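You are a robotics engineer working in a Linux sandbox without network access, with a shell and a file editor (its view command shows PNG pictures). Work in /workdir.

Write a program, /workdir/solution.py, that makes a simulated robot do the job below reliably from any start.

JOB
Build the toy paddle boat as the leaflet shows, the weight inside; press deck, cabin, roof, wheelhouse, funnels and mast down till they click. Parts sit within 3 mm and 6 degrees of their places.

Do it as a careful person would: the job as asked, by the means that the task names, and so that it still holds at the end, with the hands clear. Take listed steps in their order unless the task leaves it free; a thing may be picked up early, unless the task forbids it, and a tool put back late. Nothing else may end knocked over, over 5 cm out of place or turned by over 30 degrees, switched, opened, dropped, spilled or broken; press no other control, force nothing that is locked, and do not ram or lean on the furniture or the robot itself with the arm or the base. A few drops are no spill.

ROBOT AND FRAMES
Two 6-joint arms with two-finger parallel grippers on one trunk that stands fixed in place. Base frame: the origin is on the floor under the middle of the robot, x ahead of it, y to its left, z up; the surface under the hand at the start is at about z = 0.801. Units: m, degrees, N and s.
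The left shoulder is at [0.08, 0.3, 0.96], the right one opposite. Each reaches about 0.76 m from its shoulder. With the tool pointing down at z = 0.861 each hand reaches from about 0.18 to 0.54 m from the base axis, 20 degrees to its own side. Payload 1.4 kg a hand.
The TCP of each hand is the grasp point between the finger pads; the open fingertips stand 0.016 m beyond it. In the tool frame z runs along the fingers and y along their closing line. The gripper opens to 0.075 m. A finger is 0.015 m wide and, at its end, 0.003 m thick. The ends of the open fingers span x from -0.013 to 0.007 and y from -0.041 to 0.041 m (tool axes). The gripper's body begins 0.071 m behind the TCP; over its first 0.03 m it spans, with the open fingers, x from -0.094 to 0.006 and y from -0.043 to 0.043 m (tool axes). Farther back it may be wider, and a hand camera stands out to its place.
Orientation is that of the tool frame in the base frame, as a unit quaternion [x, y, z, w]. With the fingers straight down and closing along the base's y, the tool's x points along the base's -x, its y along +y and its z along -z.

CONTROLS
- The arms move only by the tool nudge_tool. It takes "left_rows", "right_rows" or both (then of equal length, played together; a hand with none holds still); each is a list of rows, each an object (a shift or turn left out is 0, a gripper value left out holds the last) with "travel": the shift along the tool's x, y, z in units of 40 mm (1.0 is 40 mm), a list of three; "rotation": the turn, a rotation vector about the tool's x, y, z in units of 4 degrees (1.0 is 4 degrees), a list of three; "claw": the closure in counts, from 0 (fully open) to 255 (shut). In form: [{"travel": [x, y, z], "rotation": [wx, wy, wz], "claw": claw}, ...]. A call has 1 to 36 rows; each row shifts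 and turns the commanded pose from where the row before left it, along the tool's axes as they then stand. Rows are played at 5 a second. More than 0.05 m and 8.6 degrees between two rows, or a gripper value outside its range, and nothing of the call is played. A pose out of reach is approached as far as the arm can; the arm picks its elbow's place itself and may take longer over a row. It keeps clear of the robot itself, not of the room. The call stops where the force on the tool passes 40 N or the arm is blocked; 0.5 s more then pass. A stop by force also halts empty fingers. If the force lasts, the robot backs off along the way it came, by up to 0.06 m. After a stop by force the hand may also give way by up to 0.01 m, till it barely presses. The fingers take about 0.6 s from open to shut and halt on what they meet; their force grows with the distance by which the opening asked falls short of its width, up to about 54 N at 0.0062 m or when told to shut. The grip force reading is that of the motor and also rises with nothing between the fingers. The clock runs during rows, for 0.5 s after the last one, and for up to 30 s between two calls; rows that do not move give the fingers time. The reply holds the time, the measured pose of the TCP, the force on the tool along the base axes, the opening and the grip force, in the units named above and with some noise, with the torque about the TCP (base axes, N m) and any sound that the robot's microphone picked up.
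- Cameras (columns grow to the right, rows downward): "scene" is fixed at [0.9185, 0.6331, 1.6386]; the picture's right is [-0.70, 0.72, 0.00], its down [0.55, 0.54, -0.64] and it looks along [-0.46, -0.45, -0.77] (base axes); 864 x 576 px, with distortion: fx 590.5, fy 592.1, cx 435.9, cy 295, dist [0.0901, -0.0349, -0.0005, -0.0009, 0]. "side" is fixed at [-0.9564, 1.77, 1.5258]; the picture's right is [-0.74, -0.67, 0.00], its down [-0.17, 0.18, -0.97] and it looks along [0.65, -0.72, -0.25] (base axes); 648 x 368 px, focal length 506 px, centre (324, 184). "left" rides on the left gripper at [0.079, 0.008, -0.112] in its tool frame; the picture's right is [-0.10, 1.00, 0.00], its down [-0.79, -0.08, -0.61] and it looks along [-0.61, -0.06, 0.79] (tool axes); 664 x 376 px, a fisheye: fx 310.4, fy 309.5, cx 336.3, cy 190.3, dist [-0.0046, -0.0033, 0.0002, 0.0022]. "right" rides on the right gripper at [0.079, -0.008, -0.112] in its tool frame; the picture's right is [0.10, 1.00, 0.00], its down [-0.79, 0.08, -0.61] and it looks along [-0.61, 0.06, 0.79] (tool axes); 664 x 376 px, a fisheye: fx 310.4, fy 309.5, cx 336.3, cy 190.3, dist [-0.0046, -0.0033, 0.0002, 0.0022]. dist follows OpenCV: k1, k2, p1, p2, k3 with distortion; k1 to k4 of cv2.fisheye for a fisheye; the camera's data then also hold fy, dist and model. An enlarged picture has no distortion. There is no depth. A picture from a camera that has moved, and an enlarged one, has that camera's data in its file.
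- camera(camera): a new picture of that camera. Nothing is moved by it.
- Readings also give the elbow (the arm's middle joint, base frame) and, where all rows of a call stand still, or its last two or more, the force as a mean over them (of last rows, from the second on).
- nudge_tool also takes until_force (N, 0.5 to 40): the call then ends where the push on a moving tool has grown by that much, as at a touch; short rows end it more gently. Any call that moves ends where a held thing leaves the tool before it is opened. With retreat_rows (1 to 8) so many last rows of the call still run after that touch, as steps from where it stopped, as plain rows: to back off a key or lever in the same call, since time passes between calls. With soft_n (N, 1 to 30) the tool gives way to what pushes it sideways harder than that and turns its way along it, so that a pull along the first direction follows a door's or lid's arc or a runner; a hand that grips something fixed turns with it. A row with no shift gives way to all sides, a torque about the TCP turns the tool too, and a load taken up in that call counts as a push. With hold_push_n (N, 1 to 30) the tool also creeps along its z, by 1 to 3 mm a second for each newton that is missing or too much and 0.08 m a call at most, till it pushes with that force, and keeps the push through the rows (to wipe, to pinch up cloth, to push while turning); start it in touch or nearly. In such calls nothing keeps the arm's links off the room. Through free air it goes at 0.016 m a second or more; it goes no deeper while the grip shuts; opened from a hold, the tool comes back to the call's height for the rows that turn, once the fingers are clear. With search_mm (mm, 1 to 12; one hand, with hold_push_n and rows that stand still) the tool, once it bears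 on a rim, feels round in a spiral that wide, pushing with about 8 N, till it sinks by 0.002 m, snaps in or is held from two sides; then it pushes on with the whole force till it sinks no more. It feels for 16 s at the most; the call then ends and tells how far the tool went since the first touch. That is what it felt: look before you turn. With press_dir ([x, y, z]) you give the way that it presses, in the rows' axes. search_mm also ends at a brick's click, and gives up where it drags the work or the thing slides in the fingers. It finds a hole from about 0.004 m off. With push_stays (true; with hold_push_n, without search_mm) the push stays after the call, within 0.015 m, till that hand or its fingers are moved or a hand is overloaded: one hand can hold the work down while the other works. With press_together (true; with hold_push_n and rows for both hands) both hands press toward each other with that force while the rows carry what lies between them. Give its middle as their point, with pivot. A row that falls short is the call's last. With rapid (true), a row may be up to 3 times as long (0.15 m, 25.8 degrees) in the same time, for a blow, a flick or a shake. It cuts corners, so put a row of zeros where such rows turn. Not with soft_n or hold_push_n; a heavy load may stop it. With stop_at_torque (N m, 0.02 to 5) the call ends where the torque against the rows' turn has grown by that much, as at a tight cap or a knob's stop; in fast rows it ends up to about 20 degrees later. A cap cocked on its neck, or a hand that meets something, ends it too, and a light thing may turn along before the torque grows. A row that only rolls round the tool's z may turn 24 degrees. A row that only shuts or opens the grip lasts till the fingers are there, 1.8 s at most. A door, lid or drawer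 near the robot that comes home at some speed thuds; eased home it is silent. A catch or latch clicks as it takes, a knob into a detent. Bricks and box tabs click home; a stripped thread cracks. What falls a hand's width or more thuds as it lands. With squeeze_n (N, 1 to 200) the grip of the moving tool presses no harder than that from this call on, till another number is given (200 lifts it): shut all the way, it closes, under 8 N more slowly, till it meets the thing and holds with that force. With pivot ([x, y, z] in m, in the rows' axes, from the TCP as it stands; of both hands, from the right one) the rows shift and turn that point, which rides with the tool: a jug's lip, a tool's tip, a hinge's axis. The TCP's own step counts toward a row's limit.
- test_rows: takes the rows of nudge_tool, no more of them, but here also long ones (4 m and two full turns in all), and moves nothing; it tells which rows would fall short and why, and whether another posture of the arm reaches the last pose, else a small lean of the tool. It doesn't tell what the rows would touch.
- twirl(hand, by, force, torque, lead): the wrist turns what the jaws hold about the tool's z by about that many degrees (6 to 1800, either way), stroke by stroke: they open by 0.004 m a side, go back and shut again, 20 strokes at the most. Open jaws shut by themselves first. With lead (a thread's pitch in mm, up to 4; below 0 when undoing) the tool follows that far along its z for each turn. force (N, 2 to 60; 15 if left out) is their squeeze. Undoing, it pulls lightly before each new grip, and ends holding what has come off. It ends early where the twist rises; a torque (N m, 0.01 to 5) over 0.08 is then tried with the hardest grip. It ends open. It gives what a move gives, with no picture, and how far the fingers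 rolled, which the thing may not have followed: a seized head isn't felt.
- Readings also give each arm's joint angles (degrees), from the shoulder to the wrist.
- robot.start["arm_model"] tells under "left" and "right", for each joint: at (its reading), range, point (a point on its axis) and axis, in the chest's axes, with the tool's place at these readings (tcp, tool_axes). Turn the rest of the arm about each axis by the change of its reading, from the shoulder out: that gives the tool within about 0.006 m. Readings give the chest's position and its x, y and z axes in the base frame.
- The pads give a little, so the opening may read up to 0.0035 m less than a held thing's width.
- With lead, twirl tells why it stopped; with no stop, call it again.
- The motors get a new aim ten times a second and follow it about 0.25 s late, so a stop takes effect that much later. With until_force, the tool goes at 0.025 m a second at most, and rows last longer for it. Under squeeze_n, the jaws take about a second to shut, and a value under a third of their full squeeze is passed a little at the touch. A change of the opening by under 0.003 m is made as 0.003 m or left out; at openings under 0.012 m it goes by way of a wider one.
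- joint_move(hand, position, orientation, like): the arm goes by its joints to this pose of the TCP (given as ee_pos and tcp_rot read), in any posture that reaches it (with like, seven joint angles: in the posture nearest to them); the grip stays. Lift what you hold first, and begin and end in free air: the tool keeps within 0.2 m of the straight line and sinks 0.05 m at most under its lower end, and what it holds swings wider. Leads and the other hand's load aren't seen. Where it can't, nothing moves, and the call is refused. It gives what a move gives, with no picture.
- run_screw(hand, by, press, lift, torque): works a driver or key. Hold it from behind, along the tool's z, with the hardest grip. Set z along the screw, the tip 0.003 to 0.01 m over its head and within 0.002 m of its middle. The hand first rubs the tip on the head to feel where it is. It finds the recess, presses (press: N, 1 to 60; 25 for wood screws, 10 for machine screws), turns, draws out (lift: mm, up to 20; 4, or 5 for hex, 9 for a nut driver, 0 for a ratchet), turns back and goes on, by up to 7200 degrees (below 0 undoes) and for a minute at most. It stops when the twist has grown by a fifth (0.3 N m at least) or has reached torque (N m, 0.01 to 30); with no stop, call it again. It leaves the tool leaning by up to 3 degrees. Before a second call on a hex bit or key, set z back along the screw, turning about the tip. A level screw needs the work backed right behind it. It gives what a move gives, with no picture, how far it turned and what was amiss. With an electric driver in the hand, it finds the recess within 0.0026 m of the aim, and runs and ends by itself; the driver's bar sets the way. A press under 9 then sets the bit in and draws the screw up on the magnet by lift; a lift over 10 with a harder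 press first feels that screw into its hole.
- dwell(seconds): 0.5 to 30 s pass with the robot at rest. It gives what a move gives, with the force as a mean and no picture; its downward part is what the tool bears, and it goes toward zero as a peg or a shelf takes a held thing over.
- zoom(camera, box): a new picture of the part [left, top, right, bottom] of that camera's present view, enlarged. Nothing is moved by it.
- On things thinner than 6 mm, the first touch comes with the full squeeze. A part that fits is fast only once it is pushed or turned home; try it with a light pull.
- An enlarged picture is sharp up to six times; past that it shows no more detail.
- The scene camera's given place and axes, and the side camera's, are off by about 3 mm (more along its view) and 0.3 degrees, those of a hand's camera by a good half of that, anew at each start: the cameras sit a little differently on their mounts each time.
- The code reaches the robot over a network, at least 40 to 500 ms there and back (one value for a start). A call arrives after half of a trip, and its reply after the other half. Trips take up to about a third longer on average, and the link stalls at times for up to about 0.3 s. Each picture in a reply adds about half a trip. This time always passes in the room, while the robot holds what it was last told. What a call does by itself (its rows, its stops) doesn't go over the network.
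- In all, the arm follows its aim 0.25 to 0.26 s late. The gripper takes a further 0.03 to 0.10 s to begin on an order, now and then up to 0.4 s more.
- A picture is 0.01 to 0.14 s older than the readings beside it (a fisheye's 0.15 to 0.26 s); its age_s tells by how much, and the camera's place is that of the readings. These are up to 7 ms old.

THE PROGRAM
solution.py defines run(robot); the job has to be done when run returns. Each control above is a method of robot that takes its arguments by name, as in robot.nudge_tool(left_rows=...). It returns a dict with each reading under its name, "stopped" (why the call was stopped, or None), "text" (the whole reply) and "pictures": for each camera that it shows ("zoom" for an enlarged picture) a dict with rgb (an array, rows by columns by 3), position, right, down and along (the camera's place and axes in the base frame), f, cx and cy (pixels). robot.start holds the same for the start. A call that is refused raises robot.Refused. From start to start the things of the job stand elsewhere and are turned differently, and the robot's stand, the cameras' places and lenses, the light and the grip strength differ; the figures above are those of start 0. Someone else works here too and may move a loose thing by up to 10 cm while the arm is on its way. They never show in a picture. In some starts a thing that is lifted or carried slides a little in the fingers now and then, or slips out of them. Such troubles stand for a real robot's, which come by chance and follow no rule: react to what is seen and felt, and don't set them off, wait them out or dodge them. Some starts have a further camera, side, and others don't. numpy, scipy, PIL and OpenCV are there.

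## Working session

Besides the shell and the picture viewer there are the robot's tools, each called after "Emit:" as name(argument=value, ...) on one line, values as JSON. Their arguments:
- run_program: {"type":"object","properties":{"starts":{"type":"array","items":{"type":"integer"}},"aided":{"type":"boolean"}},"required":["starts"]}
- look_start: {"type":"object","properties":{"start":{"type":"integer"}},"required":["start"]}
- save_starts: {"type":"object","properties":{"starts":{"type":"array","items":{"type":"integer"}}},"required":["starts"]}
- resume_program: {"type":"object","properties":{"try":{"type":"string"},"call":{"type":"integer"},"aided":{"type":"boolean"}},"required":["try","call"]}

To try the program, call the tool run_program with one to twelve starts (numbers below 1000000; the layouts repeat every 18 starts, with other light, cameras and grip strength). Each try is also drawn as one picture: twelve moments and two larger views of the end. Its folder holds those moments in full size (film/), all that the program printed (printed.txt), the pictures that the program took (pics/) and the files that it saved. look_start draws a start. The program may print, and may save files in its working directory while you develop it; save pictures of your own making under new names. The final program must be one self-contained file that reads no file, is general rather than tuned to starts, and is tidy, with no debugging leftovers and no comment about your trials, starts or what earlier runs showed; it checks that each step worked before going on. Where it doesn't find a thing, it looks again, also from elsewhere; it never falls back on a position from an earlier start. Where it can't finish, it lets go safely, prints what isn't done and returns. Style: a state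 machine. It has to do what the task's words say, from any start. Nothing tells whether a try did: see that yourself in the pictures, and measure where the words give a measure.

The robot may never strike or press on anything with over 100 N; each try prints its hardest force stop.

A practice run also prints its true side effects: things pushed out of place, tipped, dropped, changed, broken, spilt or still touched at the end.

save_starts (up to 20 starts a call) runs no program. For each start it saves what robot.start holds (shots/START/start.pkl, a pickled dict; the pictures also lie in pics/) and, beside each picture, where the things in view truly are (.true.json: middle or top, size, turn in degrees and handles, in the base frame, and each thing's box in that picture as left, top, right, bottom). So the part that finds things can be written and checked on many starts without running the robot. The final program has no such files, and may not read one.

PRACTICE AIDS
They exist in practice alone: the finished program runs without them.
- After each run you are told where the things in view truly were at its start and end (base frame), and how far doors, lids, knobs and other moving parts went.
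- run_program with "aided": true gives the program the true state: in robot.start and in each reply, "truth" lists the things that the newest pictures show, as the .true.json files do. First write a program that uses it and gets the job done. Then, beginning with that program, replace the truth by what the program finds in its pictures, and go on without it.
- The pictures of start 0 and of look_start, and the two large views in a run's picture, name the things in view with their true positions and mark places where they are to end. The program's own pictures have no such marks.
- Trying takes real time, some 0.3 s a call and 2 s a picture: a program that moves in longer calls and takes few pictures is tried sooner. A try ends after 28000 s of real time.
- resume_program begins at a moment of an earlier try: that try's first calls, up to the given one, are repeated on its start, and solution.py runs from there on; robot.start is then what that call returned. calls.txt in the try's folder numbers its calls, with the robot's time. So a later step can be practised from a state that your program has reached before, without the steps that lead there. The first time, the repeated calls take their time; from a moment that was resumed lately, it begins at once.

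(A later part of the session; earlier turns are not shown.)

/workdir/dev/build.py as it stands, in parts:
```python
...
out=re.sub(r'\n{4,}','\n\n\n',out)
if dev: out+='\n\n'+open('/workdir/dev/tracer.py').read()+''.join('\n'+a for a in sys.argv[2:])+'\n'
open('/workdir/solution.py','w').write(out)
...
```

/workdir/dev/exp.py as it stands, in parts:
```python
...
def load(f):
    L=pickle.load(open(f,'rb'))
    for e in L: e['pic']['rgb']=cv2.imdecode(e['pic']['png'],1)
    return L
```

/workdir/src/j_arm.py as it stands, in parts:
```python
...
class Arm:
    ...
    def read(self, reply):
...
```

```bash
cd /workdir && ls runs/025_start60 | head -30; cat dev/lg; cat dev/tracer.py; for s in 56 59 60; do echo == $s; grep -n -B6 -A3 SETBACK runs/025_start$s/*.log 2>/dev/null | cut -c1-190; done
```

```text
calls.txt
film
film.png
looks.pkl
o001.jpg
o002.jpg
o003.jpg
o004.jpg
o005.jpg
o006.jpg
o007.jpg
o008.jpg
o009.jpg
o010.jpg
o011.jpg
o012.jpg
o013.jpg
o014.jpg
o015.jpg
o016.jpg
o017.jpg
o018.jpg
o019.jpg
o020.jpg
o021.jpg
o022.jpg
o023.jpg
o024.jpg
o025.jpg
o026.jpg
#!/bin/bash
# lg RUN START [from-pattern] [exclude-regex]
f=$(printf "/workdir/runs/%03d_start%s/out.txt" $1 $2)
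sed -n "/${3:-CHOOSE}/,\$p" $f | grep -Ev "${4:- move | look | aim | travel |opening|CHOOSE| CHECK }" | sed -E 's/ +/ /g; s/\. /  /g; s/ +/ /g' | cut -c1-170
# ---- development tracing ----
import sys, time, pickle, traceback, os
np.set_printoptions(precision=1, suppress=True, linewidth=200)
TR = dict(n=0, calls=0, clock=0, out=None, truth={})
def trace(*a):
    print('%4.0f c%d p%d' % (TR['clock'], TR['calls'], TR['n']), *[' '.join(str(x).replace('array', '').replace('np.float64', '').split()) if i else x for i, x in enumerate(a)], file=TR['out'], flush=True)
def mmdeg(d): return np.r_[d[:3] / MM, d[3:] / DEG]
def nm(b): return b.kind.name.split()[-1][:7] if isinstance(b, Part) else 'board' if b.shape.radius > .3 else 'finger'
def trace_look(world, views, edges):
    for view in views:
        TR['n'] += 1
        im = view.rgb[:, :, ::-1].copy()
        for o in edges:
            if o.view is view:
                for p, a in zip(o.place()[0], o.agreement()):
                    cv2.circle(im, tuple((np.clip(p, -99, 999) * 16).astype(int).tolist()), 14, (0, 255, 0) if a > .5 else (255, 255, 0) if a > .2 else (255, 0, 255), -1, cv2.LINE_AA, 4)
        cv2.putText(im, str(TR['n']), (5, 25), 0, .9, (255, 255, 255), 2)
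        cv2.imwrite('o%03d.jpg' % TR['n'], im)
    bodies = list(dict.fromkeys(o.body for o in edges))
    trace('   look', ' '.join('%s %.2f/%d' % (nm(b), agreement([o for o in edges if o.body is b]), showing([o for o in edges if o.body is b])) for b in bodies))
    pickle.dump(dict(n=TR['n'], views=[dict(pose=v.frame.pose, f=v.focal, middle=v.middle, call=v.call, arm=v.arm_name) for v in views], board=world.board.pose,
                     parts=[(p.kind.name, p.pose if world.knows(p) else None, p.done, any(p is a.held for a in world.arms)) for p in world.parts],
                     arms=[dict(q=a.q, hand=a.hand.pose, width=a.width, base=a.base.local, offsets=a.offsets.local, play=a.play.local, stretch_error=a.stretch_error.local, camera=a.camera.local) for a in world.arms], truth=dict(TR['truth'])), TR['log'])
    TR['log'].flush()
def true_place(part):
    T = TR['truth']; key = part.kind.name.split()[-1]
    if 'boat hull' not in T: return ''
    h = T['boat hull']; R = turn(Z * h['yaw'] * DEG); out = []
    for t in TR['last']:
        if t['name'].split()[-1] == key: out.append(np.r_[(np.array(t['centre']) - h['centre']) @ R / MM, wrap((t['yaw'] - h['yaw']) * DEG) / DEG, t.get('tilt', 0)])
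    return ('true', out)
class Spy:
    def __init__(s, robot): s.robot, s.start, s.Refused = robot, robot.start, robot.Refused
    def __getattr__(s, name):
        def call(**kw):
            r = getattr(s.robot, name)(**kw); TR['calls'] += 1; TR['clock'] = r.get('clock', TR['clock'])
            for t in r.get('truth') or []: TR['truth'][t['name']] = t
            if name == 'zoom': TR['last'] = r.get('truth') or []
            if name not in ('zoom', 'test_rows') or name == 'test_rows' and 'every row' not in r['text']:
                extra = [l for l in r['text'].splitlines() if not l.startswith(('left_', 'right_', 'chest', 'clock', 'stops so', 'head')) and 'joints allow' not in l]
                if extra or r['stopped']: trace('      TEXT', extra, r['stopped'])
            return r
        return call
plain_run = run
def run(robot):
    TR['out'], TR['log'] = open('out.txt', 'w'), open('looks.pkl', 'wb')
    pickle.dump({k: v for k, v in robot.start.items() if k != 'pictures'}, open('start.pkl', 'wb'))
    try: plain_run(Spy(robot))
    except Exception: trace(traceback.format_exc()); print(traceback.format_exc()[-300:])
    trace('cpu %.0f' % time.process_time())
INJECT = {}
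def inject(b):
    todo, arm = INJECT.get(int(os.getcwd().split('start')[-1]), []), b.transfer.arm
    if nm(b.part) in todo:
        todo.remove(nm(b.part)); b.rig.set_opening(arm, min(arm.width + .012, OPEN)); b.rig.send(arm, [{}] * 4); b.rig.set_opening(arm, 0)
        raise Setback('injected drop')
== 56
== 59
== 60
```

```bash
cd /workdir && cat src/h_kit.py src/d_shapes.py
```

```text
from g_fit import *  # build: drop


# ----------------------------------------------------------------------------
# What each kind of part is like, how it can be held and where it belongs
# ----------------------------------------------------------------------------

# Places on the pad that may bear on a part: x and z in tool axes, in millimetres, and the cost of using them
PAD_SPOTS = ((-3.2, 2, 0), (-2, 7, 0.2), (-1, 11, 0.55), (2.5, 11.5, 1.4), (-4.5, 11.5, 1.4))
TIP_SPOTS = ((-0.3, 12.3, 2), (3.8, 12, 2), (-5.3, 12, 2))


@dataclass
class Hold:
    """A place for the pads, in millimetres: their middle, the closing line and the part's width there."""
    point: tuple
    closing: np.ndarray
    width: float
    cost: float = 0.0
    spots: tuple = PAD_SPOTS


@dataclass(eq=False)
class Kind:
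    name: str
    shape: Shape
    paints: list
    ups: list
    folds: int = 1
    holds: tuple = ()
    depth: float = 0.0
    drop: float = 0.0
    twist: float = 0.0
    clicks: bool = False
    flips: bool = False
    lookalike: tuple = ()

    @property
    def is_round(self):
        return self.folds == ROUND

    @cached_property
    def turns(self):
        """The turns that leave the part as it is."""
        turns = pose(turn(Z * np.arange(self.folds)[:, None] * 2 * math.pi / self.folds))
        flip = pose(turn(X * math.pi), 2 * self.shape.centre[2] * Z)
        return np.concatenate([turns, turns @ flip]) if self.flips else turns

    @cached_property
    def rests(self):
        """For each of the ups, the pose in which the part lies on z = 0 with its middle over the origin."""
        shape, rests = self.shape, []
        faces = ConvexHull(shape.corners).equations
        heights = -faces @ np.r_[shape.patches[0].mean(0), 1]
        for up in self.ups:
            face = faces[np.argmin(heights + (faces[:, :3] @ up > -0.9))]
            rotation = turn_between(face[:3], -Z)
            rests.append(pose(rotation, np.r_[-(rotation @ shape.centre)[:2], -face[3]]))
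        return np.array(rests)

    def lookalikes(self, where):
        middle = pose(position=self.shape.centre)
        return [where @ middle @ pose(turn(np.radians(self.lookalike))) @ inverse(middle)] if self.lookalike else []

    def nearest(self, where, other):
        """Of the poses in which the part is just as in the first, the one that is turned least from the other."""
        poses = where @ self.turns
        where = poses[np.argmax((poses[:, :3, :3] * other[:3, :3]).sum((1, 2)))]
        return where @ pose(turn(Z * self.is_round * heading(inverse(where) @ other)))

    def distance(self, where, other, tolerance):
        """By how many times the tolerance a part in one pose is shifted or turned from a part in the other."""
        middle = pose(position=self.shape.centre)
        step = difference(self.nearest(where, other) @ middle, other @ middle) / tolerance
        return max(length(step[:3]), length(step[3:]))


ROUND, TWIST = 24, 7 * DEG
SEATED = spread(2.2, 4)

# paints: by which it is spotted; ups: its directions that may point up when it lies loose; folds: its symmetry;
# depth: how far it slides onto its seat; drop: how far above the seat it may be let go;
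# twist: how far it may be worked to and fro; flips: it is the same upside down; lookalike: a turn, in degrees, after which it looks nearly but not quite the same
HULL = Kind("hull", hull_shape(), [RED], [Z], 1, (Hold((0, 26.3, 30), Y, 31.4), Hold((0, -26.3, 30), Y, 31.4)))
WEIGHT = Kind("weight", weight_shape(), [STEEL], [Z, Y, X], 2,
              (Hold((0, 0, 16), Y, 20), Hold((0, 0, 16), X, 40), Hold((0, 0, 11), X, 40), Hold((0, 0, 11), Y, 20),
               Hold((0, 0, 11), Z, 22)), 12 * MM, 6 * MM, flips=True, lookalike=(90, 0, 0))
DECK = Kind("deck", deck_shape(), [YELLOW], [Z], 1, (Hold((2, 0, 12), Y, 35.8), Hold((0, 0, 12), X, 59.4, 0.3)),
            19 * MM, clicks=True)
RING = Kind("life ring", ring_shape(), [RED, WHITE], [Z], ROUND, (Hold((0, 0, 5.5), Y, 29),), 14.5 * MM, 2 * MM, TWIST)
WHEEL = Kind("paddle wheel", wheel_shape(), [GREEN], [X], ROUND, (Hold((16, 0, 0), Z, 46), Hold((0, 0, 0), Y, 42, 2)),
             12 * MM, 3.5 * MM, flips=True)
CABIN = Kind("cabin", cabin_shape(), [WHITE], [Z, -Z, Y, X], 2,
             (Hold((0, 0, 24), Y, 48), Hold((33.4, 0, 24), X, 5.2, 1), Hold((0, 21.4, 24), Y, 5.2, 1),
              Hold((0, 21.4, 17), Z, 34, 1)),
             14.5 * MM, clicks=True, lookalike=(180, 0, 0))
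ROOF = Kind("roof", roof_shape(), [BLUE], [Z, -Z], 1,
            (Hold((0, 0, 12), Y, 56), Hold((WHEELHOUSE_X, 0, 21), Y, 17.8, 0.5), Hold((WHEELHOUSE_X, 0, 21), X, 17.8, 0.5)),
            10 * MM, clicks=True, lookalike=(0, 0, 180))
WHEELHOUSE = Kind("wheelhouse", wheelhouse_shape(), [RED, WHITE], [Z, X, -Z], 4,
                  (Hold((0, 0, 25), Y, 33), Hold((0, 0, 15), Z, 30, 1)), 13 * MM, clicks=True)
FUNNEL = Kind("funnel", funnel_shape(), [ORANGE], [X, Z, -Z], ROUND,
              (Hold((0, 0, 27), Y, 18.6), Hold((0, 0, 36), Y, 19, 0.6), Hold((0, 0, 12), Y, 18.4, 0.6), Hold((0, 0, 22), Z, 44, 1)),
              14.5 * MM, twist=TWIST, clicks=True)
MAST = Kind("mast", mast_shape(), [WHITE], [Z, X], ROUND, (Hold((0, 0, 45), Y, 12.2),), 14.5 * MM, twist=TWIST, clicks=True)
FLAG = Kind("flag", flag_shape(), [GREEN], [Z, Y], 1,
            (*[Hold((0, 0, z), turn(Z * angle * DEG) @ Y, 13.8, abs(angle) / 60 + cost)
               for angle in range(-60, 61, 20) for z, cost in ((8.5, 0), (13.5, 0.6))],
             *[Hold((0, 0, 8.5), turn(Z * angle * DEG) @ Y, 13.8, 1, TIP_SPOTS) for angle in (-58, 58)],
             Hold((0, 0, 8.5), Z, 17, 1)), 19 * MM, 1.5 * MM, TWIST, flips=True)

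# The leaflet's steps in their order: the kind of part, the step that it sits on, and its seat there in millimetres
LEAFLET = [(WEIGHT, HULL, (0, 0, POCKET_FLOOR)),
           (DECK, HULL, (0, 0, HULL_TOP)),
           (RING, HULL, (STERN_PEG, 0, HULL_TOP + DECK_TOP)),
           (WHEEL, HULL, (FORK_X, 0, FORK_FLOOR + 3)),
           (CABIN, DECK, (0, 0, DECK_TOP)),
           (ROOF, CABIN, (0, 0, CABIN_TOP - ROOF_UNDER)),
           (WHEELHOUSE, ROOF, (WHEELHOUSE_X, 0, ROOF_TOP)),
           (FUNNEL, ROOF, (FUNNEL_X, FUNNEL_Y, ROOF_TOP)),
           (FUNNEL, ROOF, (FUNNEL_X, -FUNNEL_Y, ROOF_TOP)),
           (MAST, HULL, (BOW_PEG, 0, HULL_TOP + DECK_TOP)),
           (FLAG, MAST, (0, 0, MAST_SHOULDER))]


class Part(Frame):
    """One piece of the kit. It has a parent while its place is known."""

    def __init__(self, kind, support=None, seat=(0, 0, 0)):
        super().__init__(np.eye(4), shape=kind.shape)
        self.kind, self.support = kind, support
        self.seat = pose(turn(X * 90 * DEG) if kind is WHEEL else None, np.array(seat) * MM)
        self.presses, self.clicked, self.done = 0, False, False

    @property
    def home(self):
        """The part's pose on its seat: on its support as that stands, and lined up with the hull."""
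        hull = self.support
        while hull.support:
            hull = hull.support
        return pose(hull.pose[:3, :3], self.support.pose[:3, 3]) @ self.seat

    def is_near_seat(self, tolerance):
        return self.kind.distance(self.pose, self.home, tolerance) < 1


def joined_kind(parts):
    """The first of the parts with the others on it, as one thing. It can be held by what has clicked on near its middle."""
    solids, fillers, holds = [], [], []
    for part in parts:
        where = inverse(parts[0].pose) @ part.pose
        about, by = turn_vector(where[:3, :3]) / DEG, where[:3, 3] / MM
        solids += [moved(solid, about, by) for solid in part.shape.solids]
        fillers += [moved(solid, about, by) for solid in part.shape.fillers]
        if part is parts[0] or part.clicked and length(by[:2]) < 10:
            holds += [Hold(where[:3, :3] @ hold.point + by, where[:3, :3] @ hold.closing, hold.width, hold.cost) for hold in part.kind.holds]
    return Kind("boat", Shape(*solids, fillers=fillers, spacing=2.5), [RED, YELLOW], [Z], 1, tuple(holds))
from c_mesh import *  # build: drop


# ----------------------------------------------------------------------------
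# The kit. A part stands on z = 0 with x towards the bow, as it does on the boat
# ----------------------------------------------------------------------------

HALF_OUTLINE = np.array([(97.9, 2.8), (94.4, 8.2), (82.6, 20.4), (65.3, 31.8), (45.3, 38.9),
                         (20.4, 42), (-30.1, 42), (-74.2, 41.0), (-80.1, 36.0)])
BOAT_OUTLINE = np.vstack([HALF_OUTLINE, HALF_OUTLINE[::-1] * (1, -1)])
HULL_TOP, POCKET_FLOOR, FORK_FLOOR, DECK_TOP, CABIN_TOP = 36.2, 24.0, 35.0, 4.5, 34
ROOF_UNDER, ROOF_TOP, MAST_SHOULDER = 9.6, 14.5, 61.8
STERN_PEG, BOW_PEG, FORK_X = -61.1, 63.8, -110.1
FUNNEL_X, FUNNEL_Y, WHEELHOUSE_X = -24.2, 15.0, 20.6
BOARD_HALF, BOARD_THICKNESS, LEAFLET_HALF = np.array([118, 430]), 8, 213


def peg(at, radius, low, high, chamfer, paint):
    return loft(rounds([(radius, low), (radius, high - chamfer), (radius - chamfer, high)], at, 16), paint)


def hull_shape():
    pocket = rectangle(20.5, 10.6)
    sections = [(0, 86.0, 70.1, -0.0), (6, 92.3, 83.8, 0.3), (14, 96.7, 93.1, 0.1), (24, 99.2, 98.2, -0.0)]
    rings = [level(BOAT_OUTLINE * (long, wide) / 100 + (aft, 0), z) for z, long, wide, aft in sections]
    rings.append(level(BOAT_OUTLINE, HULL_TOP))
    body = (walls(rings, RED) + walls([level(pocket, HULL_TOP), level(pocket, POCKET_FLOOR)], RED)
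            + lid(rings[0][::-1], RED) + lid(level(pocket, POCKET_FLOOR), RED)
            + lid(rings[-1], RED, [level(pocket, HULL_TOP)]))
    solids = [body, peg((STERN_PEG, 0), 4.5, HULL_TOP, 55, 1.4, RED), peg((BOW_PEG, 0), 3.9, HULL_TOP, 55, 1.4, RED)]
    prong = np.array([(3.5, FORK_FLOOR), (3.6, 43.7), (1.6, 47.0)])
    prong = np.vstack([prong, prong[::-1] * (-1, 1)])
    for y in np.array([-1, 1]) * 30.5:
        solids.append(prism(rectangle(21.9, 3.4, at=(-100, y)), 24.3, FORK_FLOOR, RED))
        for x in FORK_X + np.array([-1, 1]) * 7.3:
            solids.append(sideways(prong + (x, 0), *(y + np.array([-1, 1]) * 3.3), RED))
    return Shape(*solids, spacing=2)


def weight_shape():
    inner, outer, chamfer = rectangle(19.0, 9.0), rectangle(20, 10), 1.5
    return Shape(loft([level(inner, 0), level(outer, chamfer), level(outer, 22 - chamfer), level(inner, 22)], STEEL))


def deck_shape():
    holes = [circle(5.3, (STERN_PEG, 0), 16), circle(4.8, (BOW_PEG, 0), 16)]
    plate = walls([level(BOAT_OUTLINE, 0), level(BOAT_OUTLINE, DECK_TOP)], YELLOW)
    for hole in holes:
        plate += walls([level(hole, DECK_TOP), level(hole, 0)], YELLOW)
    plate += lid(level(BOAT_OUTLINE, DECK_TOP), YELLOW, [level(hole, DECK_TOP) for hole in holes])
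    plate += lid(level(BOAT_OUTLINE, 0)[::-1], YELLOW, [level(hole, 0) for hole in holes])
    boss = rectangle(29.7, 17.9)
    return Shape(plate, loft([level(boss, DECK_TOP), level(boss, 16.5), level(rectangle(28.8, 16.9), 19)], YELLOW),
                 spacing=2)


def ring_shape():
    upper = [(15.3, 7.0), (12.2, 10), (7.8, 10), (5.2, 7.5)]
    profile = [(radius, 10 - z) for radius, z in upper[::-1]] + upper
    faces = walls(rounds(profile + profile[:1], sides=20), WHITE)
    stripe = [(i // 2 % 20 + 1) % 5 < 2 and 1 <= i // 40 <= 5 for i in range(len(faces))]
    return Shape([(triangle, RED if red else WHITE) for (triangle, _), red in zip(faces, stripe)])


def wheel_shape():
    """The wheel lies about its own origin, with the axle along z."""
    inside, outside = 20.1, 23.0
    half = [prism(circle(21.8, sides=32), inside, outside, GREEN), peg((0, 0), 3.0, outside, 36.9, 0.4, GREEN)]
    paddles = prism(circle(19, sides=16), -inside, inside, GREEN)
    return Shape(*half, *[moved(solid, (180, 0, 0)) for solid in half], fillers=[paddles])


def cabin_shape():
    outer, inner = rectangle(36, 24, 4.8), np.repeat(rectangle(30.8, 18.8), 5, axis=0)
    rings = [level(inner, 0), *[level(outer, z) for z in (0, 1, 7, CABIN_TOP)], level(inner, CABIN_TOP), level(inner, 0)]
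    solids = [walls(rings, [WHITE, WHITE, BLUE, WHITE, WHITE, WHITE])]
    for x, about in itertools.product(np.array([-1, 0, 1]) * 21.0, (0, 180)):
        for radius, out, paint in ((6.3, 2410, YELLOW), (4.6, 2420, NAVY)):
            porthole = lid(level(circle(radius, (x, 22.9), 12), out / 100), paint)
            solids.append(moved(moved(porthole, (90, 0, 0)), (0, 0, about)))
    return Shape(*solids, spacing=2)


def roof_shape():
    boss, cap = [rectangle(half, half, at=(WHEELHOUSE_X, 0)) for half in (8.9, 8.0)]
    return Shape(prism(rectangle(41, 28, 6.4), ROOF_UNDER, ROOF_TOP, BLUE),
                 prism(rectangle(30, 18), 0, ROOF_UNDER, BLUE),
                 loft([level(boss, ROOF_TOP), level(boss, 25.4), level(cap, 27.3)], BLUE),
                 *[peg((FUNNEL_X, y), 4.0, ROOF_TOP, 29.5, 1.2, BLUE) for y in (-FUNNEL_Y, FUNNEL_Y)])


def wheelhouse_shape():
    sill, eaves = 14.5, 26.8

    def square(half, corner, z):
        return level(rectangle(half, half, corner), z)

    solids = [loft([square(14.7, 1.7, z) for z in (0, sill)], WHITE),
              loft([square(14.7, 1.1, z) for z in (sill, eaves)], WHITE),
              loft([square(15.6, 1, eaves), square(16.3, 2, 27.4), square(16.5, 2, 29.5), square(16.2, 1, 30)], RED)]
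    window = moved(lid(level(rectangle(10.1, 4.6, at=(0, 19.4)), 15), NAVY), (90, 0, 0))
    return Shape(*solids, *[moved(window, (0, 0, about)) for about in (0, 90, 180, 270)])


def funnel_shape():
    radius, band, cap = 9.1, 36.0, 9.9
    profile = [(4.5, 15), (4.4, 2), (5.7, 0), (radius, 0), (radius, band), (9.2, band), (cap, 43.0), (9.0, 44)]
    return Shape(loft(rounds(profile), [ORANGE] * 4 + [NAVY] * 3))


def mast_shape():
    foot, shaft, pin = 9.6, 6.1, 3.1
    profile = [(foot, 0), (foot, 16.7), (7.6, 18.7), (shaft, 18.7), (shaft, 61.2), (5.6, MAST_SHOULDER),
               (pin, MAST_SHOULDER), (pin, 79.6), (2.0, 81)]
    return Shape(loft(rounds(profile, sides=16), WHITE))


def flag_shape():
    outer, mouth, bore = 6.9, 4.7, 3.5
    profile = [(mouth, 0), (outer, 0), (outer, 17), (mouth, 17), (bore, 15.9), (bore, 1), (mouth, 0)]
    pennant = sideways([(6, 1.3), (26.8, 8.7), (6, 16.0)], *(np.array([-1, 1]) * 1.0), GREEN)
    return Shape(walls(rounds(profile, sides=16), GREEN), pennant, spacing=1)


# ----------------------------------------------------------------------------
# The work place, in the axes of the board's top: x to the back, y to the left
# ----------------------------------------------------------------------------

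def block(x, y, z, paint):
    """A box between the limits given for each axis."""
    return prism(np.array([(x[1], y[1]), (x[0], y[1]), (x[0], y[0]), (x[1], y[0])]), *z, paint)


def board_shape():
    """Where the leaflet's foot runs beside the mat's edge, the two are hard to tell apart: a filler hides that stretch."""
    outline = rectangle(*BOARD_HALF, 11.2)
    rim = walls([level(outline, -BOARD_THICKNESS), level(outline, 0)], OTHER)
    foot = block((115, 125), (-LEAFLET_HALF, LEAFLET_HALF), (0, 2), OTHER)
    return Shape(lid(level(outline, 0), MAT), fillers=[rim, foot], spacing=5)


def fixture_shapes():
    """The two rails and the pin on the board, and the jars and brush heads that stand close behind it."""
    rails = [block((-69, -11), (y - 3, y + 3), (0, 7), BEIGE) for y in (273, 307)]
    posts = [((-50, 387), 3, 13), ((176, -286), 28, 91), ((176, -397), 22, 25), ((165, 269), 8, 69), ((165, 299), 8, 69)]
    return [Shape(*rails), *[Shape(prism(circle(radius, at, 16), -8, top, OTHER)) for at, radius, top in posts]]


LEAFLET_SHAPE = Shape(sideways([(120, -8), (500, -8), (500, 270), (310, 270), (120, 6)], -LEAFLET_HALF, LEAFLET_HALF, OTHER),
                      spacing=100)


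def backdrop_shape():
    """The room kept free for the leaflet on its stand and for the things that lie farther behind the board."""
    rows = [(153, (-560, -445), 25), (160, (320, 455), 0), (160, (455, 800), 38), (205, (-800, 800), 40), (260, (-800, 800), 200)]
    return Shape(*LEAFLET_SHAPE.solids, *[block((front, 500), span, (-8, top), OTHER) for front, span, top in rows], spacing=100)


# ----------------------------------------------------------------------------
# The hand, in tool axes
# ----------------------------------------------------------------------------

def finger_shape(way):
    """The finger on the side of +y (way 1) or -y (way -1), with its pad at y = 0."""
    sections = [(-66, -95, 6.5, 3.6, 31.0), (-51, -95, 6.5, 3.3, 28.0), (-40, -56.2, 5.7, 3.0, 18.9),
                (-12.4, -29.9, 5.6, 0.8, 7.6), (13.3, -7.8, 6.2, 0.0, 2.5), (14.9, -4.5, 3.9, 0.1, 2.0)]
    rings = [level(np.array([(front, out), (back, out), (back, pad), (front, pad)])[::way] * (1, way), z)
             for z, back, front, pad, out in sections]
    return Shape(loft(rings[2:4], BLACK), loft(rings[3:], BLACK), fillers=[loft(rings[:3], BLACK)], spacing=1)


def palm_shape():
    camera = moved(block((-14, 14), (-22, 22), (-14, 14), BLACK), (0, -38, 0), (82, 0, -125))
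    return Shape(block((-96, 7), (-54, 54), (-104, -64), BLACK), prism(circle(33, (-44, 0), 10), -205, -104, BLACK),
                 block((-20, 72), (-15, 15), (-136, -119), BLACK), camera, spacing=6)


def wrist_shape():
    """The wrist's two motors: the origin is on the pitch axis, z points to the yaw axis and x along it."""
    yaw_motor = moved(prism(circle(37, sides=8), 30, 95, BLACK), (0, 90, 0), (0, 0, WRIST_LINK / MM))
    return Shape(prism(circle(44, sides=8), -35, 45, BLACK), yaw_motor, spacing=15)
```

```bash
cd /workdir && for s in 56 59 60; do echo == $s; grep -n -B7 -A2 SETBACK runs/025_start$s/out.txt | sed -E 's/ +/ /g' | cut -c1-170; done; cat dev/stats.py; ls runs/025_start60 | grep -v jpg
```

```text
== 56
387- 470 c314 p96 move right 3 miss [-1.2 1.2 0.6 -0.1 0.2 0.1] trim [-0.5 0.2 -2.8 -0.4 0.5 -0.1] F [ 0. -0.1 -0.1]
388- 470 c314 p96 grasp miss [-0.3 1.7 0.6 -0.1 0.2 0. ]
389- 471 c315 p96 opening 0.0 18.1
390- 473 c316 p96 move right 5 miss [-1.5 -0. 0.9 0.2 0.6 -0. ] trim [0. 0. 5. 0. 0. 0.] F [ 0.1 0.1 -0.8]
391- 473 c316 p96 SET_DOWN funnel
392- 481 c317 p96 travel right [ 56.9 23.9 125.4 -20.3 -32.4 -18.6] shortfall 0.0
393- 488 c318 p96 TEXT ['stopped in row 35 (right hand): the held thing left the tool; the commanded pose is now the measured one'] stopped in row 35 (right hand): the he
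394: 488 c318 p96 SETBACK the right arm was stopped in row 35 (right hand): the held thing left the tool; the commanded pose is now the measured one
395- 488 c318 p96 RECOVER funnel
396- 490 c320 p96 opening 29.6 30.0
== 59
46- 50 c26 p10 travel right [25.2 23.9 94.2 63.3 1.5 9. ] shortfall 0.0
47- 54 c27 p10 aim left [-53.8 -9.5 128.9 10.7 -12.1 -39. ] of 42
48- 58 c30 p10 amiss [('hull', (0.04))]
49- 58 c30 p10 amiss [('hull', (0.05))]
50- 58 c30 p12 look board 0.81/96 weight 0.54/271 deck 0.49/23 ring 0.43/8 wheelho 0.80/134 cabin 0.44/0 roof 0.98/0 funnel 0.63/0 funnel 0.56/0 mast 0.77/0
51- 58 c30 p12 apart weight 0.53 0.53 21
52- 58 c30 p12 in hand [ 0.4 0.2 -2.2 -0.6 0.3 -0.1]
53: 58 c30 p12 SETBACK the boat is not where it was
54- 58 c30 p12 RECOVER weight
55- 62 c32 p12 move right 3 miss [-0.1 0. 2.1 -0. 0. -0. ] trim [0. 0. 5. 0. 0. 0.] F [-0.5 -0.2 -1.9]
== 60
88- 112 c56 p22 move left 3 miss [-0.8 0.4 -0.5 0.1 0.3 0. ] trim [-1. 0. -3.7 0.2 0.3 0.3] F [ 0.2 -0.4 0.4]
89- 112 c56 p22 grasp miss [-0.4 0.8 -0.4 -0.3 -0.1 0.1]
90- 114 c57 p22 opening 0.0 35.2
91- 116 c58 p22 move left 5 miss [-1.1 -0.2 -1.3 0.1 0.7 -0.2] trim [0. 0. 5. 0. 0. 0.] F [-0.7 0. -0.9]
92- 116 c58 p22 FIT deck
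93- 116 c58 p22 travel left [-42.1 58.5 28.5 73.7 -11.1 -54.4] shortfall 0.0
94- 118 c59 p22 TEXT ['stopped in row 5 (left hand): the held thing left the tool; the commanded pose is now the measured one'] stopped in row 5 (left hand): the held thi
95: 118 c59 p22 SETBACK the left arm was stopped in row 5 (left hand): the held thing left the tool; the commanded pose is now the measured one
96- 118 c59 p22 RECOVER deck
97- 121 c61 p22 opening 51.8 52.0
--
483- 649 c390 p113 move right 3 miss [ 0. -0.5 -0.5 0. 0. -0. ] trim [ 0.7 1.5 -2.3 0.4 -0.4 0.3] F [0.8 0.2 1.3]
484- 649 c390 p113 grasp miss [ 0.5 0.1 -0.5 -0. -0. -0. ]
485- 651 c391 p113 opening 0.0 10.8
486- 653 c392 p113 move right 5 miss [-1.2 -0.2 1.7 0.1 0.7 -0.4] trim [0. 0. 5. 0. 0. 0.] F [ 0.8 1.2 -1.5]
487- 653 c392 p113 FIT mast
488- 653 c392 p113 travel right [ 22.9 34. 69. 77.7 0.1 -101.7] shortfall 0.0
489- 655 c393 p113 TEXT ['stopped in row 6 (right hand): the held thing left the tool; the commanded pose is now the measured one'] stopped in row 6 (right hand): the hel
490: 655 c393 p113 SETBACK the right arm was stopped in row 6 (right hand): the held thing left the tool; the commanded pose is now the measured one
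491- 655 c393 p113 RECOVER mast
492- 657 c395 p113 opening 28.2 28.0
"""stats.py RUNGLOB: per part, tries at the mouth"""
import re,glob,sys,collections,numpy as np
D=collections.defaultdict(list)
for f in sorted(glob.glob('/workdir/runs/%s_*/out.txt'%sys.argv[1])):
    cur=None
    for l in open(f):
        m=re.search(r' FIT (\w+)',l)
        if m: name=m.group(1)
        m=re.search(r'travel \w+ \[(.*?)\]',l)
        if m: elbow=float(m.group(1).split()[2])
        m=re.search(r' above \[(.*?)\]',l)
        if m: v=np.array(m.group(1).split(),float); cur=[np.hypot(*v[:2]),v[2],0,0,elbow]
        if ' stir ' in l and cur: cur[2]+=1
        if (' AGAIN ' in l or ' down ' in l) and cur: cur[3]=' down ' in l; D[name].append(cur); cur=None
for n,r in D.items():
    r=np.array(r,float); print('%8s n %d ok %d stirred %d (ok %d) miss %.1f/%.1f  z %.1f..%.1f'%(n,len(r),r[:,3].sum(),(r[:,2]>0).sum(),r[r[:,2]>0,3].sum(),*np.percentile(r[:,0],[50,90]),r[:,1].min(),r[:,1].max()),' '.join('%.1f/%d%s@%d'%(x[0],x[2],'+' if x[3] else '-',x[4]) for x in r if x[2] or not x[3]))
calls.txt
film
film.png
looks.pkl
out.txt
pics
printed.txt
solution.py
start.pkl
```

```bash
cd /workdir && cat runs/025_start60/printed.txt; tail -3 runs/025_start60/calls.txt | cut -c1-200; for s in 54 55 56 58 59 60 61 62 63 64 65 68; do echo "$s: $(grep -E 'CHECKED|INSPECTED' runs/025_start$s/out.txt | grep -c True) $(grep -c 'AGAIN' runs/025_start$s/out.txt) $(grep -c ' SEARCH' runs/025_start$s/out.txt) $(tail -1 runs/025_start$s/out.txt)"; done; grep -E 'CHECKED|INSPECTED' runs/025_start60/out.txt | sed -E 's/ +/ /g' | cut -c1-200; timeout 20 python dev/stats.py 025; ls runs | tail -3; ls runs/025* -d | head -20
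```

```text
Setback: the left arm was stopped in row 5 (left hand): the held thing left the tool; the commanded pose is now the measured one
Setback: the right arm was stopped in row 6 (right hand): the held thing left the tool; the commanded pose is now the measured one
The boat is built.
470 796.1 s nudge_tool
471 796.4 s zoom
472 804.5 s nudge_tool
54: 10 0 0  726 c470 p137 cpu 39
55: 10 2 1  810 c470 p145 cpu 43
56: 10 0 1  689 c430 p129 cpu 38
58: 10 1 0  656 c417 p127 cpu 33
59: 10 1 1  722 c459 p134 cpu 36
60: 10 0 3  804 c472 p136 cpu 47
61: 10 1 0  728 c467 p138 cpu 35
62: 10 1 0  800 c496 p143 cpu 44
63: 10 0 1  695 c471 p143 cpu 43
64: 10 0 0  614 c415 p118 cpu 31
65: 10 0 0  632 c394 p121 cpu 39
68: 10 1 0  720 c473 p142 cpu 38
 95 c46 p19 CHECKED weight False 0.79 [ 0.1 0.7 0.1 0.1 0.7 -0.2] ('true', [([ 11. , 0.2, 8. , -180. , 0. ])])
 182 c102 p33 CHECKED deck True 0.95 [ 0.2 0.3 0.5 -0.1 -0.1 -0.1] ('true', [([21.1, 0.6, 18. , 0. , 0. ])])
 225 c130 p43 CHECKED ring False 0.63 [ 0.5 -0.4 0.5 -0.2 0.2 1.7] ('true', [([-48.4, 0.9, 19. , 111. , 0. ])])
 266 c158 p53 CHECKED wheel False 0.68 [ 1.6 -0.2 0.1 0.2 0. 0.3] ('true', [([-97.8, 2.8, 11. , 0. , 11. ])])
 342 c198 p63 CHECKED cabin True 0.52 [-0. 0. 0.2 0. 0.1 -0. ] ('true', [([ 12. , 0.3, 31. , 179. , 0. ])])
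 391 c236 p73 CHECKED roof True 0.65 [ 0.3 0.5 0.1 0. -0.3 0.3] ('true', [([12. , 0.5, 54. , 1. , 0. ])])
 449 c273 p83 CHECKED wheelho True 0.63 [-0. -0.1 -0.2 -0.2 -0.4 0. ] ('true', [([32.1, 0.9, 68. , 0. , 0. ])])
 542 c326 p97 CHECKED funnel True 0.61 [-0.2 0. 0.3 -0.1 -0.4 -0.5] ('true', [([ -13. , 15.5, 75. , -103. , 0. ]), ([388.1, 146.4, -26. , -81. , 88. ])])
 634 c382 p111 CHECKED funnel True 0.64 [-0.3 -0.1 0.1 -0.1 -0.2 -0. ] ('true', [([ -12.9, 14.5, 75. , -103. , 0. ]), ([-13.2, -15.7, 75. , -25. , 0. ])])
 718 c435 p124 CHECKED mast True 0.72 [ 0.2 -0.1 0.6 -0.1 -0.4 0.2] ('true', [([75.5, 0.2, 54. , 20. , 0. ])])
 766 c464 p134 CHECKED flag False 0.85 [ 0.1 0. -0.1 0.4 -0.6 0.3] ('true', [([86.6, 0.6, 84. , 1. , 0. ])])
 796 c471 p136 INSPECTED ring True ('true', [([-48.4, 0.1, 19. , 111. , 0. ])])
 796 c471 p136 INSPECTED wheel True ('true', [([-97.9, 1.1, 11. , 0. , 11. ])])
 796 c471 p136 INSPECTED flag True ('true', [([86.6, 0.6, 84. , 1. , 0. ])])
  weight n 15 ok 12 stirred 6 (ok 4) miss 1.2/2.0  z -0.4..6.6 1.8/3+@34 1.5/3-@65 1.7/3-@52 0.9/1+@70 0.7/1+@72 2.7/0-@48 1.1/1+@48
    deck n 12 ok 12 stirred 4 (ok 4) miss 0.9/1.7  z -0.1..5.9 0.7/2+@48 0.6/1+@29 1.9/1+@58 0.4/1+@58
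    ring n 14 ok 12 stirred 5 (ok 4) miss 0.7/1.2  z -1.2..7.6 0.1/2+@41 3.0/0-@38 0.3/1+@56 1.1/1+@42 0.1/3-@30 0.2/1+@80
   wheel n 12 ok 12 stirred 2 (ok 2) miss 0.8/1.4  z 0.3..6.2 0.4/2+@35 0.5/1+@36
   cabin n 12 ok 12 stirred 1 (ok 1) miss 0.8/1.4  z 0.9..5.1 1.5/1+@54
    roof n 12 ok 12 stirred 2 (ok 2) miss 0.9/1.5  z 1.3..5.8 0.7/1+@69 1.2/1+@77
 wheelho n 12 ok 12 stirred 3 (ok 3) miss 0.9/1.6  z 1.6..6.4 0.4/1+@68 0.8/1+@72 1.6/1+@54
  funnel n 25 ok 24 stirred 14 (ok 14) miss 0.9/1.5  z 1.3..6.7 1.5/1+@55 0.6/1+@80 1.5/1+@92 1.3/1+@55 0.9/2+@104 2.5/0-@144 2.0/1+@144 1.0/1+@137 0.2/1+@83 0.4/1+@108 0.8/1+@99 0.9/1+@75 1.5/1+@104 0.9/1+@85 1.4/2+@85
    mast n 12 ok 12 stirred 1 (ok 1) miss 1.1/1.7  z -0.7..4.6 1.5/1+@82
    flag n 14 ok 13 stirred 7 (ok 6) miss 0.9/1.7  z 1.2..7.7 1.9/1+@65 2.5/1+@71 1.1/1+@107 1.3/3-@43 0.3/3+@43 0.2/1+@31 0.9/1+@52
025_start64
025_start65
025_start68
runs/025_start54
runs/025_start55
runs/025_start56
runs/025_start58
runs/025_start59
runs/025_start60
runs/025_start61
runs/025_start62
runs/025_start63
runs/025_start64
runs/025_start65
runs/025_start68
```

View /workdir/runs/025_start60/film.png

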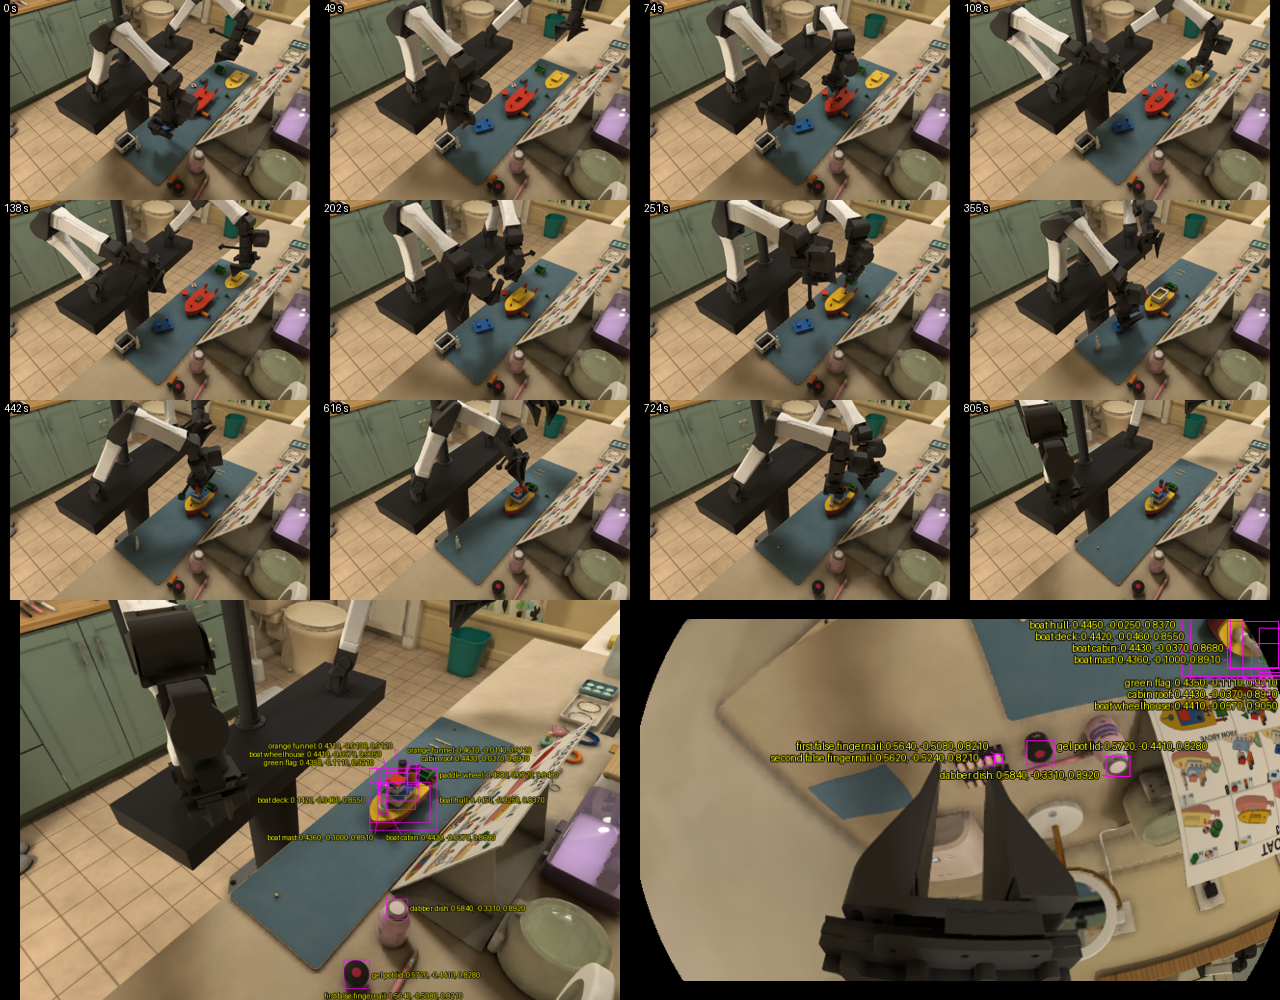

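```bash
cd /workdir && cat > dev/end.py <<'E'
"""end.py RUNGLOB...: true end offsets from the logged truth (aided runs)"""
import sys,glob,pickle,numpy as np
np.set_printoptions(precision=1,suppress=True,linewidth=200)
WANT={'metal weight':(12,0,7.4),'boat deck':(21,0,18.2),'life ring':(-49,0,18.5),'paddle wheel':(-98,0,10.5),'boat cabin':(12,0,30.5),'cabin roof':(12,0,53.7),'boat wheelhouse':(32.5,0,68),'boat mast':(76,0,54),'green flag':(86,0,84),'boat hull':(0,0,0)}
for g in sys.argv[1:]:
  for d in sorted(glob.glob('/workdir/runs/%s_*'%g)):
    try: f=open(d+'/looks.pkl','rb')
    except OSError: continue
    last=None
    try:
        while 1: last=pickle.load(f)
    except EOFError: pass
    T=last['truth']
    if not all(n in T for n in WANT): print(d[-12:],'incomplete'); continue
    fix=['boat hull','boat deck','boat cabin','cabin roof','boat wheelhouse','boat mast','life ring']
    A=np.array([WANT[n] for n in fix],float); B=np.array([T[n]['centre'] for n in fix])*1000
    a=(A-A.mean(0))[:,:2]@[1,1j]; b=(B-B.mean(0))[:,:2]@[1,1j]
    yaw=np.angle((b*a.conj()).sum()/abs((b*a.conj()).sum())+np.exp(1j*np.radians(T['boat hull']['yaw'])))
    R=np.array([[np.cos(yaw),-np.sin(yaw),0],[np.sin(yaw),np.cos(yaw),0],[0,0,1]])
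    E={n:(np.array(T[n]['centre'])*1000-B.mean(0))@R+A.mean(0)-WANT[n] for n in WANT}
    w=max(E,key=lambda n:np.linalg.norm(E[n]))
    print(d[-12:],'wheel',E['paddle wheel'],'flag',E['green flag'],'%.0f'%((T['green flag']['yaw']-np.degrees(yaw)+180)%360-180),'ring',E['life ring'],'worst',w,'%.1f'%np.linalg.norm(E[w]))
E
timeout 200 python dev/end.py 021 022 023 025
```

```text
/021_start19 wheel [0.6 0.1 0.3] flag [ 0.6  0.4 -0.2] 2 ring [-0.2  0.1  0.3] worst green flag 0.7
/021_start22 wheel [ 0.  -0.1  0.3] flag [ 1.1  0.5 -0.2] 2 ring [0.  0.2 0.3] worst green flag 1.3
/021_start23 wheel [ 0.6 -0.3  0.3] flag [ 1.  -0.3 -0.2] -1 ring [-0.7 -0.1  0.3] worst green flag 1.1
/021_start25 wheel [ 0.2 -2.  -0.5] flag [ 0.1  0.5 -0. ] 0 ring [-0.1  0.4 -0.5] worst paddle wheel 2.1
/021_start29 wheel [-0.   0.5  0.1] flag [ 0.1 -0.3  0.6] -0 ring [0.  0.1 0.1] worst boat mast 0.7
/021_start30 wheel [ 1.   1.6 -0.1] flag [ 1.1 -0.2  0.4] -0 ring [ 0.1 -0.5 -0.1] worst paddle wheel 1.9
/021_start31 wheel [-0.1 -0.2  0.3] flag [-0.1 -0.4 -0.2] 0 ring [ 0.9 -0.1  0.3] worst life ring 1.0
/021_start32 wheel [ 0.1 -0.2 -0.1] flag [ 0.1 -0.2  0.4] 0 ring [ 0.1  0.  -0.1] worst metal weight 0.9
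/021_start33 wheel [-0.5  0.6 -0.1] flag [-0.4 -0.2  0.4] -1 ring [-0.1 -0.2 -0.1] worst paddle wheel 0.8
/021_start34 wheel [0.9 0.1 0.3] flag [-0.1  1.2 -0.2] 1 ring [ 0.9 -0.2  0.3] worst green flag 1.2
/021_start39 wheel [-0.1  1.6 -0.1] flag [-1.  -0.5  0.4] 0 ring [ 0.9 -0.  -0.1] worst paddle wheel 1.6
s/021_start6 wheel [ 0.4 -2.7 -0.5] flag [-0.2  0.5 -0. ] 1 ring [ 0.6 -0.2 -0.5] worst paddle wheel 2.8
/022_start36 wheel [ 0.7  1.1 -0.5] flag [ 0.1  0.1 -0. ] 3 ring [ 0.7 -0.4 -0.5] worst paddle wheel 1.4
/022_start37 wheel [0.3 0.4 0.3] flag [-0.6 -0.5 -0.2] -0 ring [0.5 0.5 0.3] worst green flag 0.8
/022_start38 wheel [-0.1 -0.1 -0.2] flag [ 0.5 -0.2  0.3] -0 ring [-0.6  0.  -0.2] worst metal weight 1.2
/022_start40 wheel [ 0.  -1.   0.1] flag [1.1 0.  0.6] -0 ring [ 0.1 -0.1  0.1] worst green flag 1.2
/022_start41 wheel [-0.2 -0.4 -0.5] flag [ 0.  -0.5 -0. ] 1 ring [-0.1 -0.4 -0.5] worst metal weight 0.9
/022_start42 wheel [-0.4 -0.4 -0.1] flag [ 0.2 -0.1  0.4] 1 ring [ 0.7 -0.2 -0.1] worst boat wheelhouse 0.9
/022_start43 wheel [0.7 0.7 0.3] flag [ 0.4 -0.3 -0.2] -0 ring [ 0.5 -0.2  0.3] worst paddle wheel 1.0
/022_start44 wheel [ 0.6  1.2 -0.1] flag [ 0.5 -0.3  0.4] 0 ring [ 0.6  0.1 -0.1] worst paddle wheel 1.3
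/022_start45 wheel [-0.2 -1.5  0.3] flag [ 0.5 -1.3 -0.2] -2 ring [-0.2 -0.2  0.3] worst paddle wheel 1.5
/022_start46 wheel [ 0.2 -1.3  0.1] flag [ 0.4 -0.5  0.6] -1 ring [-0.3  0.4  0.1] worst paddle wheel 1.3
/022_start47 wheel [ 0.9 -0.1  0.3] flag [ 0.9 -0.2 -0.2] 0 ring [ 0.9 -0.   0.3] worst green flag 1.0
/022_start53 wheel [-341.2 -228.3   27.6] flag [-450.8 -249.8  -58.9] 16 ring [-115.7   15.1    2.6] worst green flag 518.7
/023_start18 wheel [ -45.8 -198.    22.5] flag [-374.2 -375.6  -64. ] 28 ring [  32.  -104.8   -2.5] worst green flag 534.0
/023_start20 wheel [-0.3  0.2  0.3] flag [-0.2 -0.5 -0.2] -0 ring [0.4 0.3 0.3] worst metal weight 0.7
/023_start27 wheel [ 0.5  0.8 -0.1] flag [0.1 0.7 0.4] 0 ring [ 0.7  0.5 -0.1] worst metal weight 1.3
/023_start28 wheel [ 0.1 -0.1 -0.1] flag [ 0.7 -0.1  0.4] -1 ring [-0.4  0.8 -0.1] worst boat wheelhouse 1.1
/023_start35 wheel [-0.3  1.9  0.3] flag [-0.1 -0.3 -0.2] -0 ring [-1.  -0.2  0.3] worst paddle wheel 2.0
/023_start42 wheel [-0.4 -0.1 -0.1] flag [ 0.4 -0.2  0.4] 2 ring [-0.2  0.4 -0.1] worst metal weight 0.9
/023_start48 wheel [ 0.1 -0.6 -0.4] flag [ 0.1 -0.1  0.1] 0 ring [ 0.   0.6 -0.4] worst metal weight 1.0
/023_start49 wheel [0.1 0.2 0.3] flag [ 0.1 -0.2 -0.2] 0 ring [0.1 0.6 0.3] worst life ring 0.7
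/023_start50 wheel [0.8 1.3 0.3] flag [ 0.  -0.5 -0.2] -0 ring [ 0.8 -0.3  0.3] worst paddle wheel 1.6
/023_start51 wheel [ 1.  -0.8 -0.5] flag [ 0.6 -0.1 -0. ] -0 ring [ 0.4 -0.3 -0.5] worst paddle wheel 1.4
/023_start52 wheel [ 0.6  0.9 -0.1] flag [ 0.4 -0.4  0.4] 0 ring [-0.3  0.2 -0.1] worst paddle wheel 1.1
/023_start53 wheel [260.3 -54.5 234.5] flag [-539.9 -189.6  -65. ] 10 ring [-169.8  -37.4   37.5] worst green flag 575.9
/025_start54 wheel [-0.3 -0.9 -0.5] flag [ 0.3  0.1 -0. ] 1 ring [-0.1 -0.4 -0.5] worst paddle wheel 1.1
/025_start55 wheel [ 0.5 -1.8  0.1] flag [0.2 1.  0.6] 1 ring [0.5 0.5 0.1] worst paddle wheel 1.9
/025_start56 wheel [ 1.1  0.2 -0.2] flag [ 0.7 -0.2  0.3] -0 ring [ 0.4  0.3 -0.2] worst paddle wheel 1.1
/025_start58 wheel [0.1 1.8 0.3] flag [ 1.1 -0.2 -0.2] 0 ring [0.1 0.  0.3] worst paddle wheel 1.9
/025_start59 wheel [-0.8 -0.4 -0.5] flag [-0.3 -0.2 -0. ] -1 ring [ 0.7  0.4 -0.5] worst paddle wheel 1.0
/025_start60 wheel [0.1 1.3 0.3] flag [ 0.5  0.7 -0.2] 1 ring [0.6 0.3 0.3] worst paddle wheel 1.3
/025_start61 wheel [0.2 0.6 0.3] flag [ 0.1 -0.4 -0.2] -1 ring [ 0.5 -0.5  0.3] worst boat wheelhouse 1.0
/025_start62 wheel [0.4 1.5 0.3] flag [ 0.2 -0.7 -0.2] -1 ring [ 0.2 -0.2  0.3] worst paddle wheel 1.6
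/025_start63 wheel [0.5 1.6 0.3] flag [-0.5 -1.4 -0.2] 0 ring [-0.2 -0.2  0.3] worst paddle wheel 1.7
/025_start64 wheel [ 1.1  0.1 -0.2] flag [ 0.2 -0.   0.3] 0 ring [ 0.2  0.2 -0.2] worst paddle wheel 1.1
/025_start65 wheel [-0.1 -0.5 -0.2] flag [-0.1  0.7  0.3] 1 ring [ 0.9  0.2 -0.2] worst life ring 0.9
/025_start68 wheel [ 0.1  0.8 -0.2] flag [0.3 0.3 0.3] 0 ring [-0.8  0.5 -0.2] worst life ring 1.0
```

```bash
cd /workdir && cat > /tmp/e.py <<'E'
import sys; sys.path.insert(0,'/workdir/dev')
s=open('/workdir/dev/end.py').read()
s=s.replace("    w=max(E","    P={p[0]:p[1] for p in last['parts']}\n    est=(np.linalg.inv(P['hull'])@P['paddle wheel'])[1,3]*1000 if P['hull'] is not None and P['paddle wheel'] is not None else 0\n    w=max(E").replace("E['paddle wheel'],","E['paddle wheel'],'est %.1f'%est,")
open('/workdir/dev/end.py','w').write(s)
E
python /tmp/e.py; timeout 200 python dev/end.py 021 022 023 025 | awk '{print}' | sed -E 's/.*start([0-9]+) wheel \[ *[^ ]+ +([^ ]+) .*est ([^ ]+) .*/\1:\2\/\3/' | tr '\n' ' '; grep -E "wheel " runs/021_start6/out.txt | grep -E "CHECKED|INSP" | sed -E 's/ +/ /g'
```

```text
19:0.1/-0.0 22:-0.1/-0.7 23:-0.3/-0.6 25:-2./-0.8 29:0.5/1.0 30:1.6/1.2 31:-0.2/0.5 32:-0.2/0.0 33:0.6/0.9 34:0.1/0.7 39:1.6/1.7 6:-2.7/0.1 36:1.1/0.2 37:0.4/1.4 38:-0.1/0.5 40:-1./-0.2 41:-0.4/-0.6 42:-0.4/0.0 43:0.7/0.5 44:1.2/0.2 45:-1.5/-0.9 46:-1.3/-1.3 47:-0.1/0.6 53:-228.3/-155.6 18:-198./-84.4 20:0.2/0.5 27:0.8/1.2 28:-0.1/-0.0 35:1.9/1.8 42:-0.1/0.3 48:-0.6/-0.5 49:0.2/-0.1 50:1.3/0.4 51:-0.8/0.4 52:0.9/0.9 53:-54.5/0.0 54:-0.9/-0.5 55:-1.8/-0.9 56:0.2/0.9 58:1.8/0.9 59:-0.4/-0.8 60:1.3/1.4 61:0.6/0.5 62:1.5/0.3 63:1.6/0.6 64:0.1/-0.5 65:-0.5/0.6 68:0.8/1.4  374 c184 p67 CHECKED wheel False 0.78 [ 2.3 -0. -0. 0.3 0. 0.2] ('true', [([-97.7, 1.8,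 10. , 0. , 11. ])])
 409 c211 p77 CHECKED wheel False 0.70 [ 1.1 -0.1 -0.2 0.2 -0.2 0.3] ('true', [([-97.6, 0.8, 10. , 0. , 11. ])])
1197 c689 p221 INSPECTED wheel True ('true', [([-97.5, -2.5, 10. , 0. , 79. ])])
```

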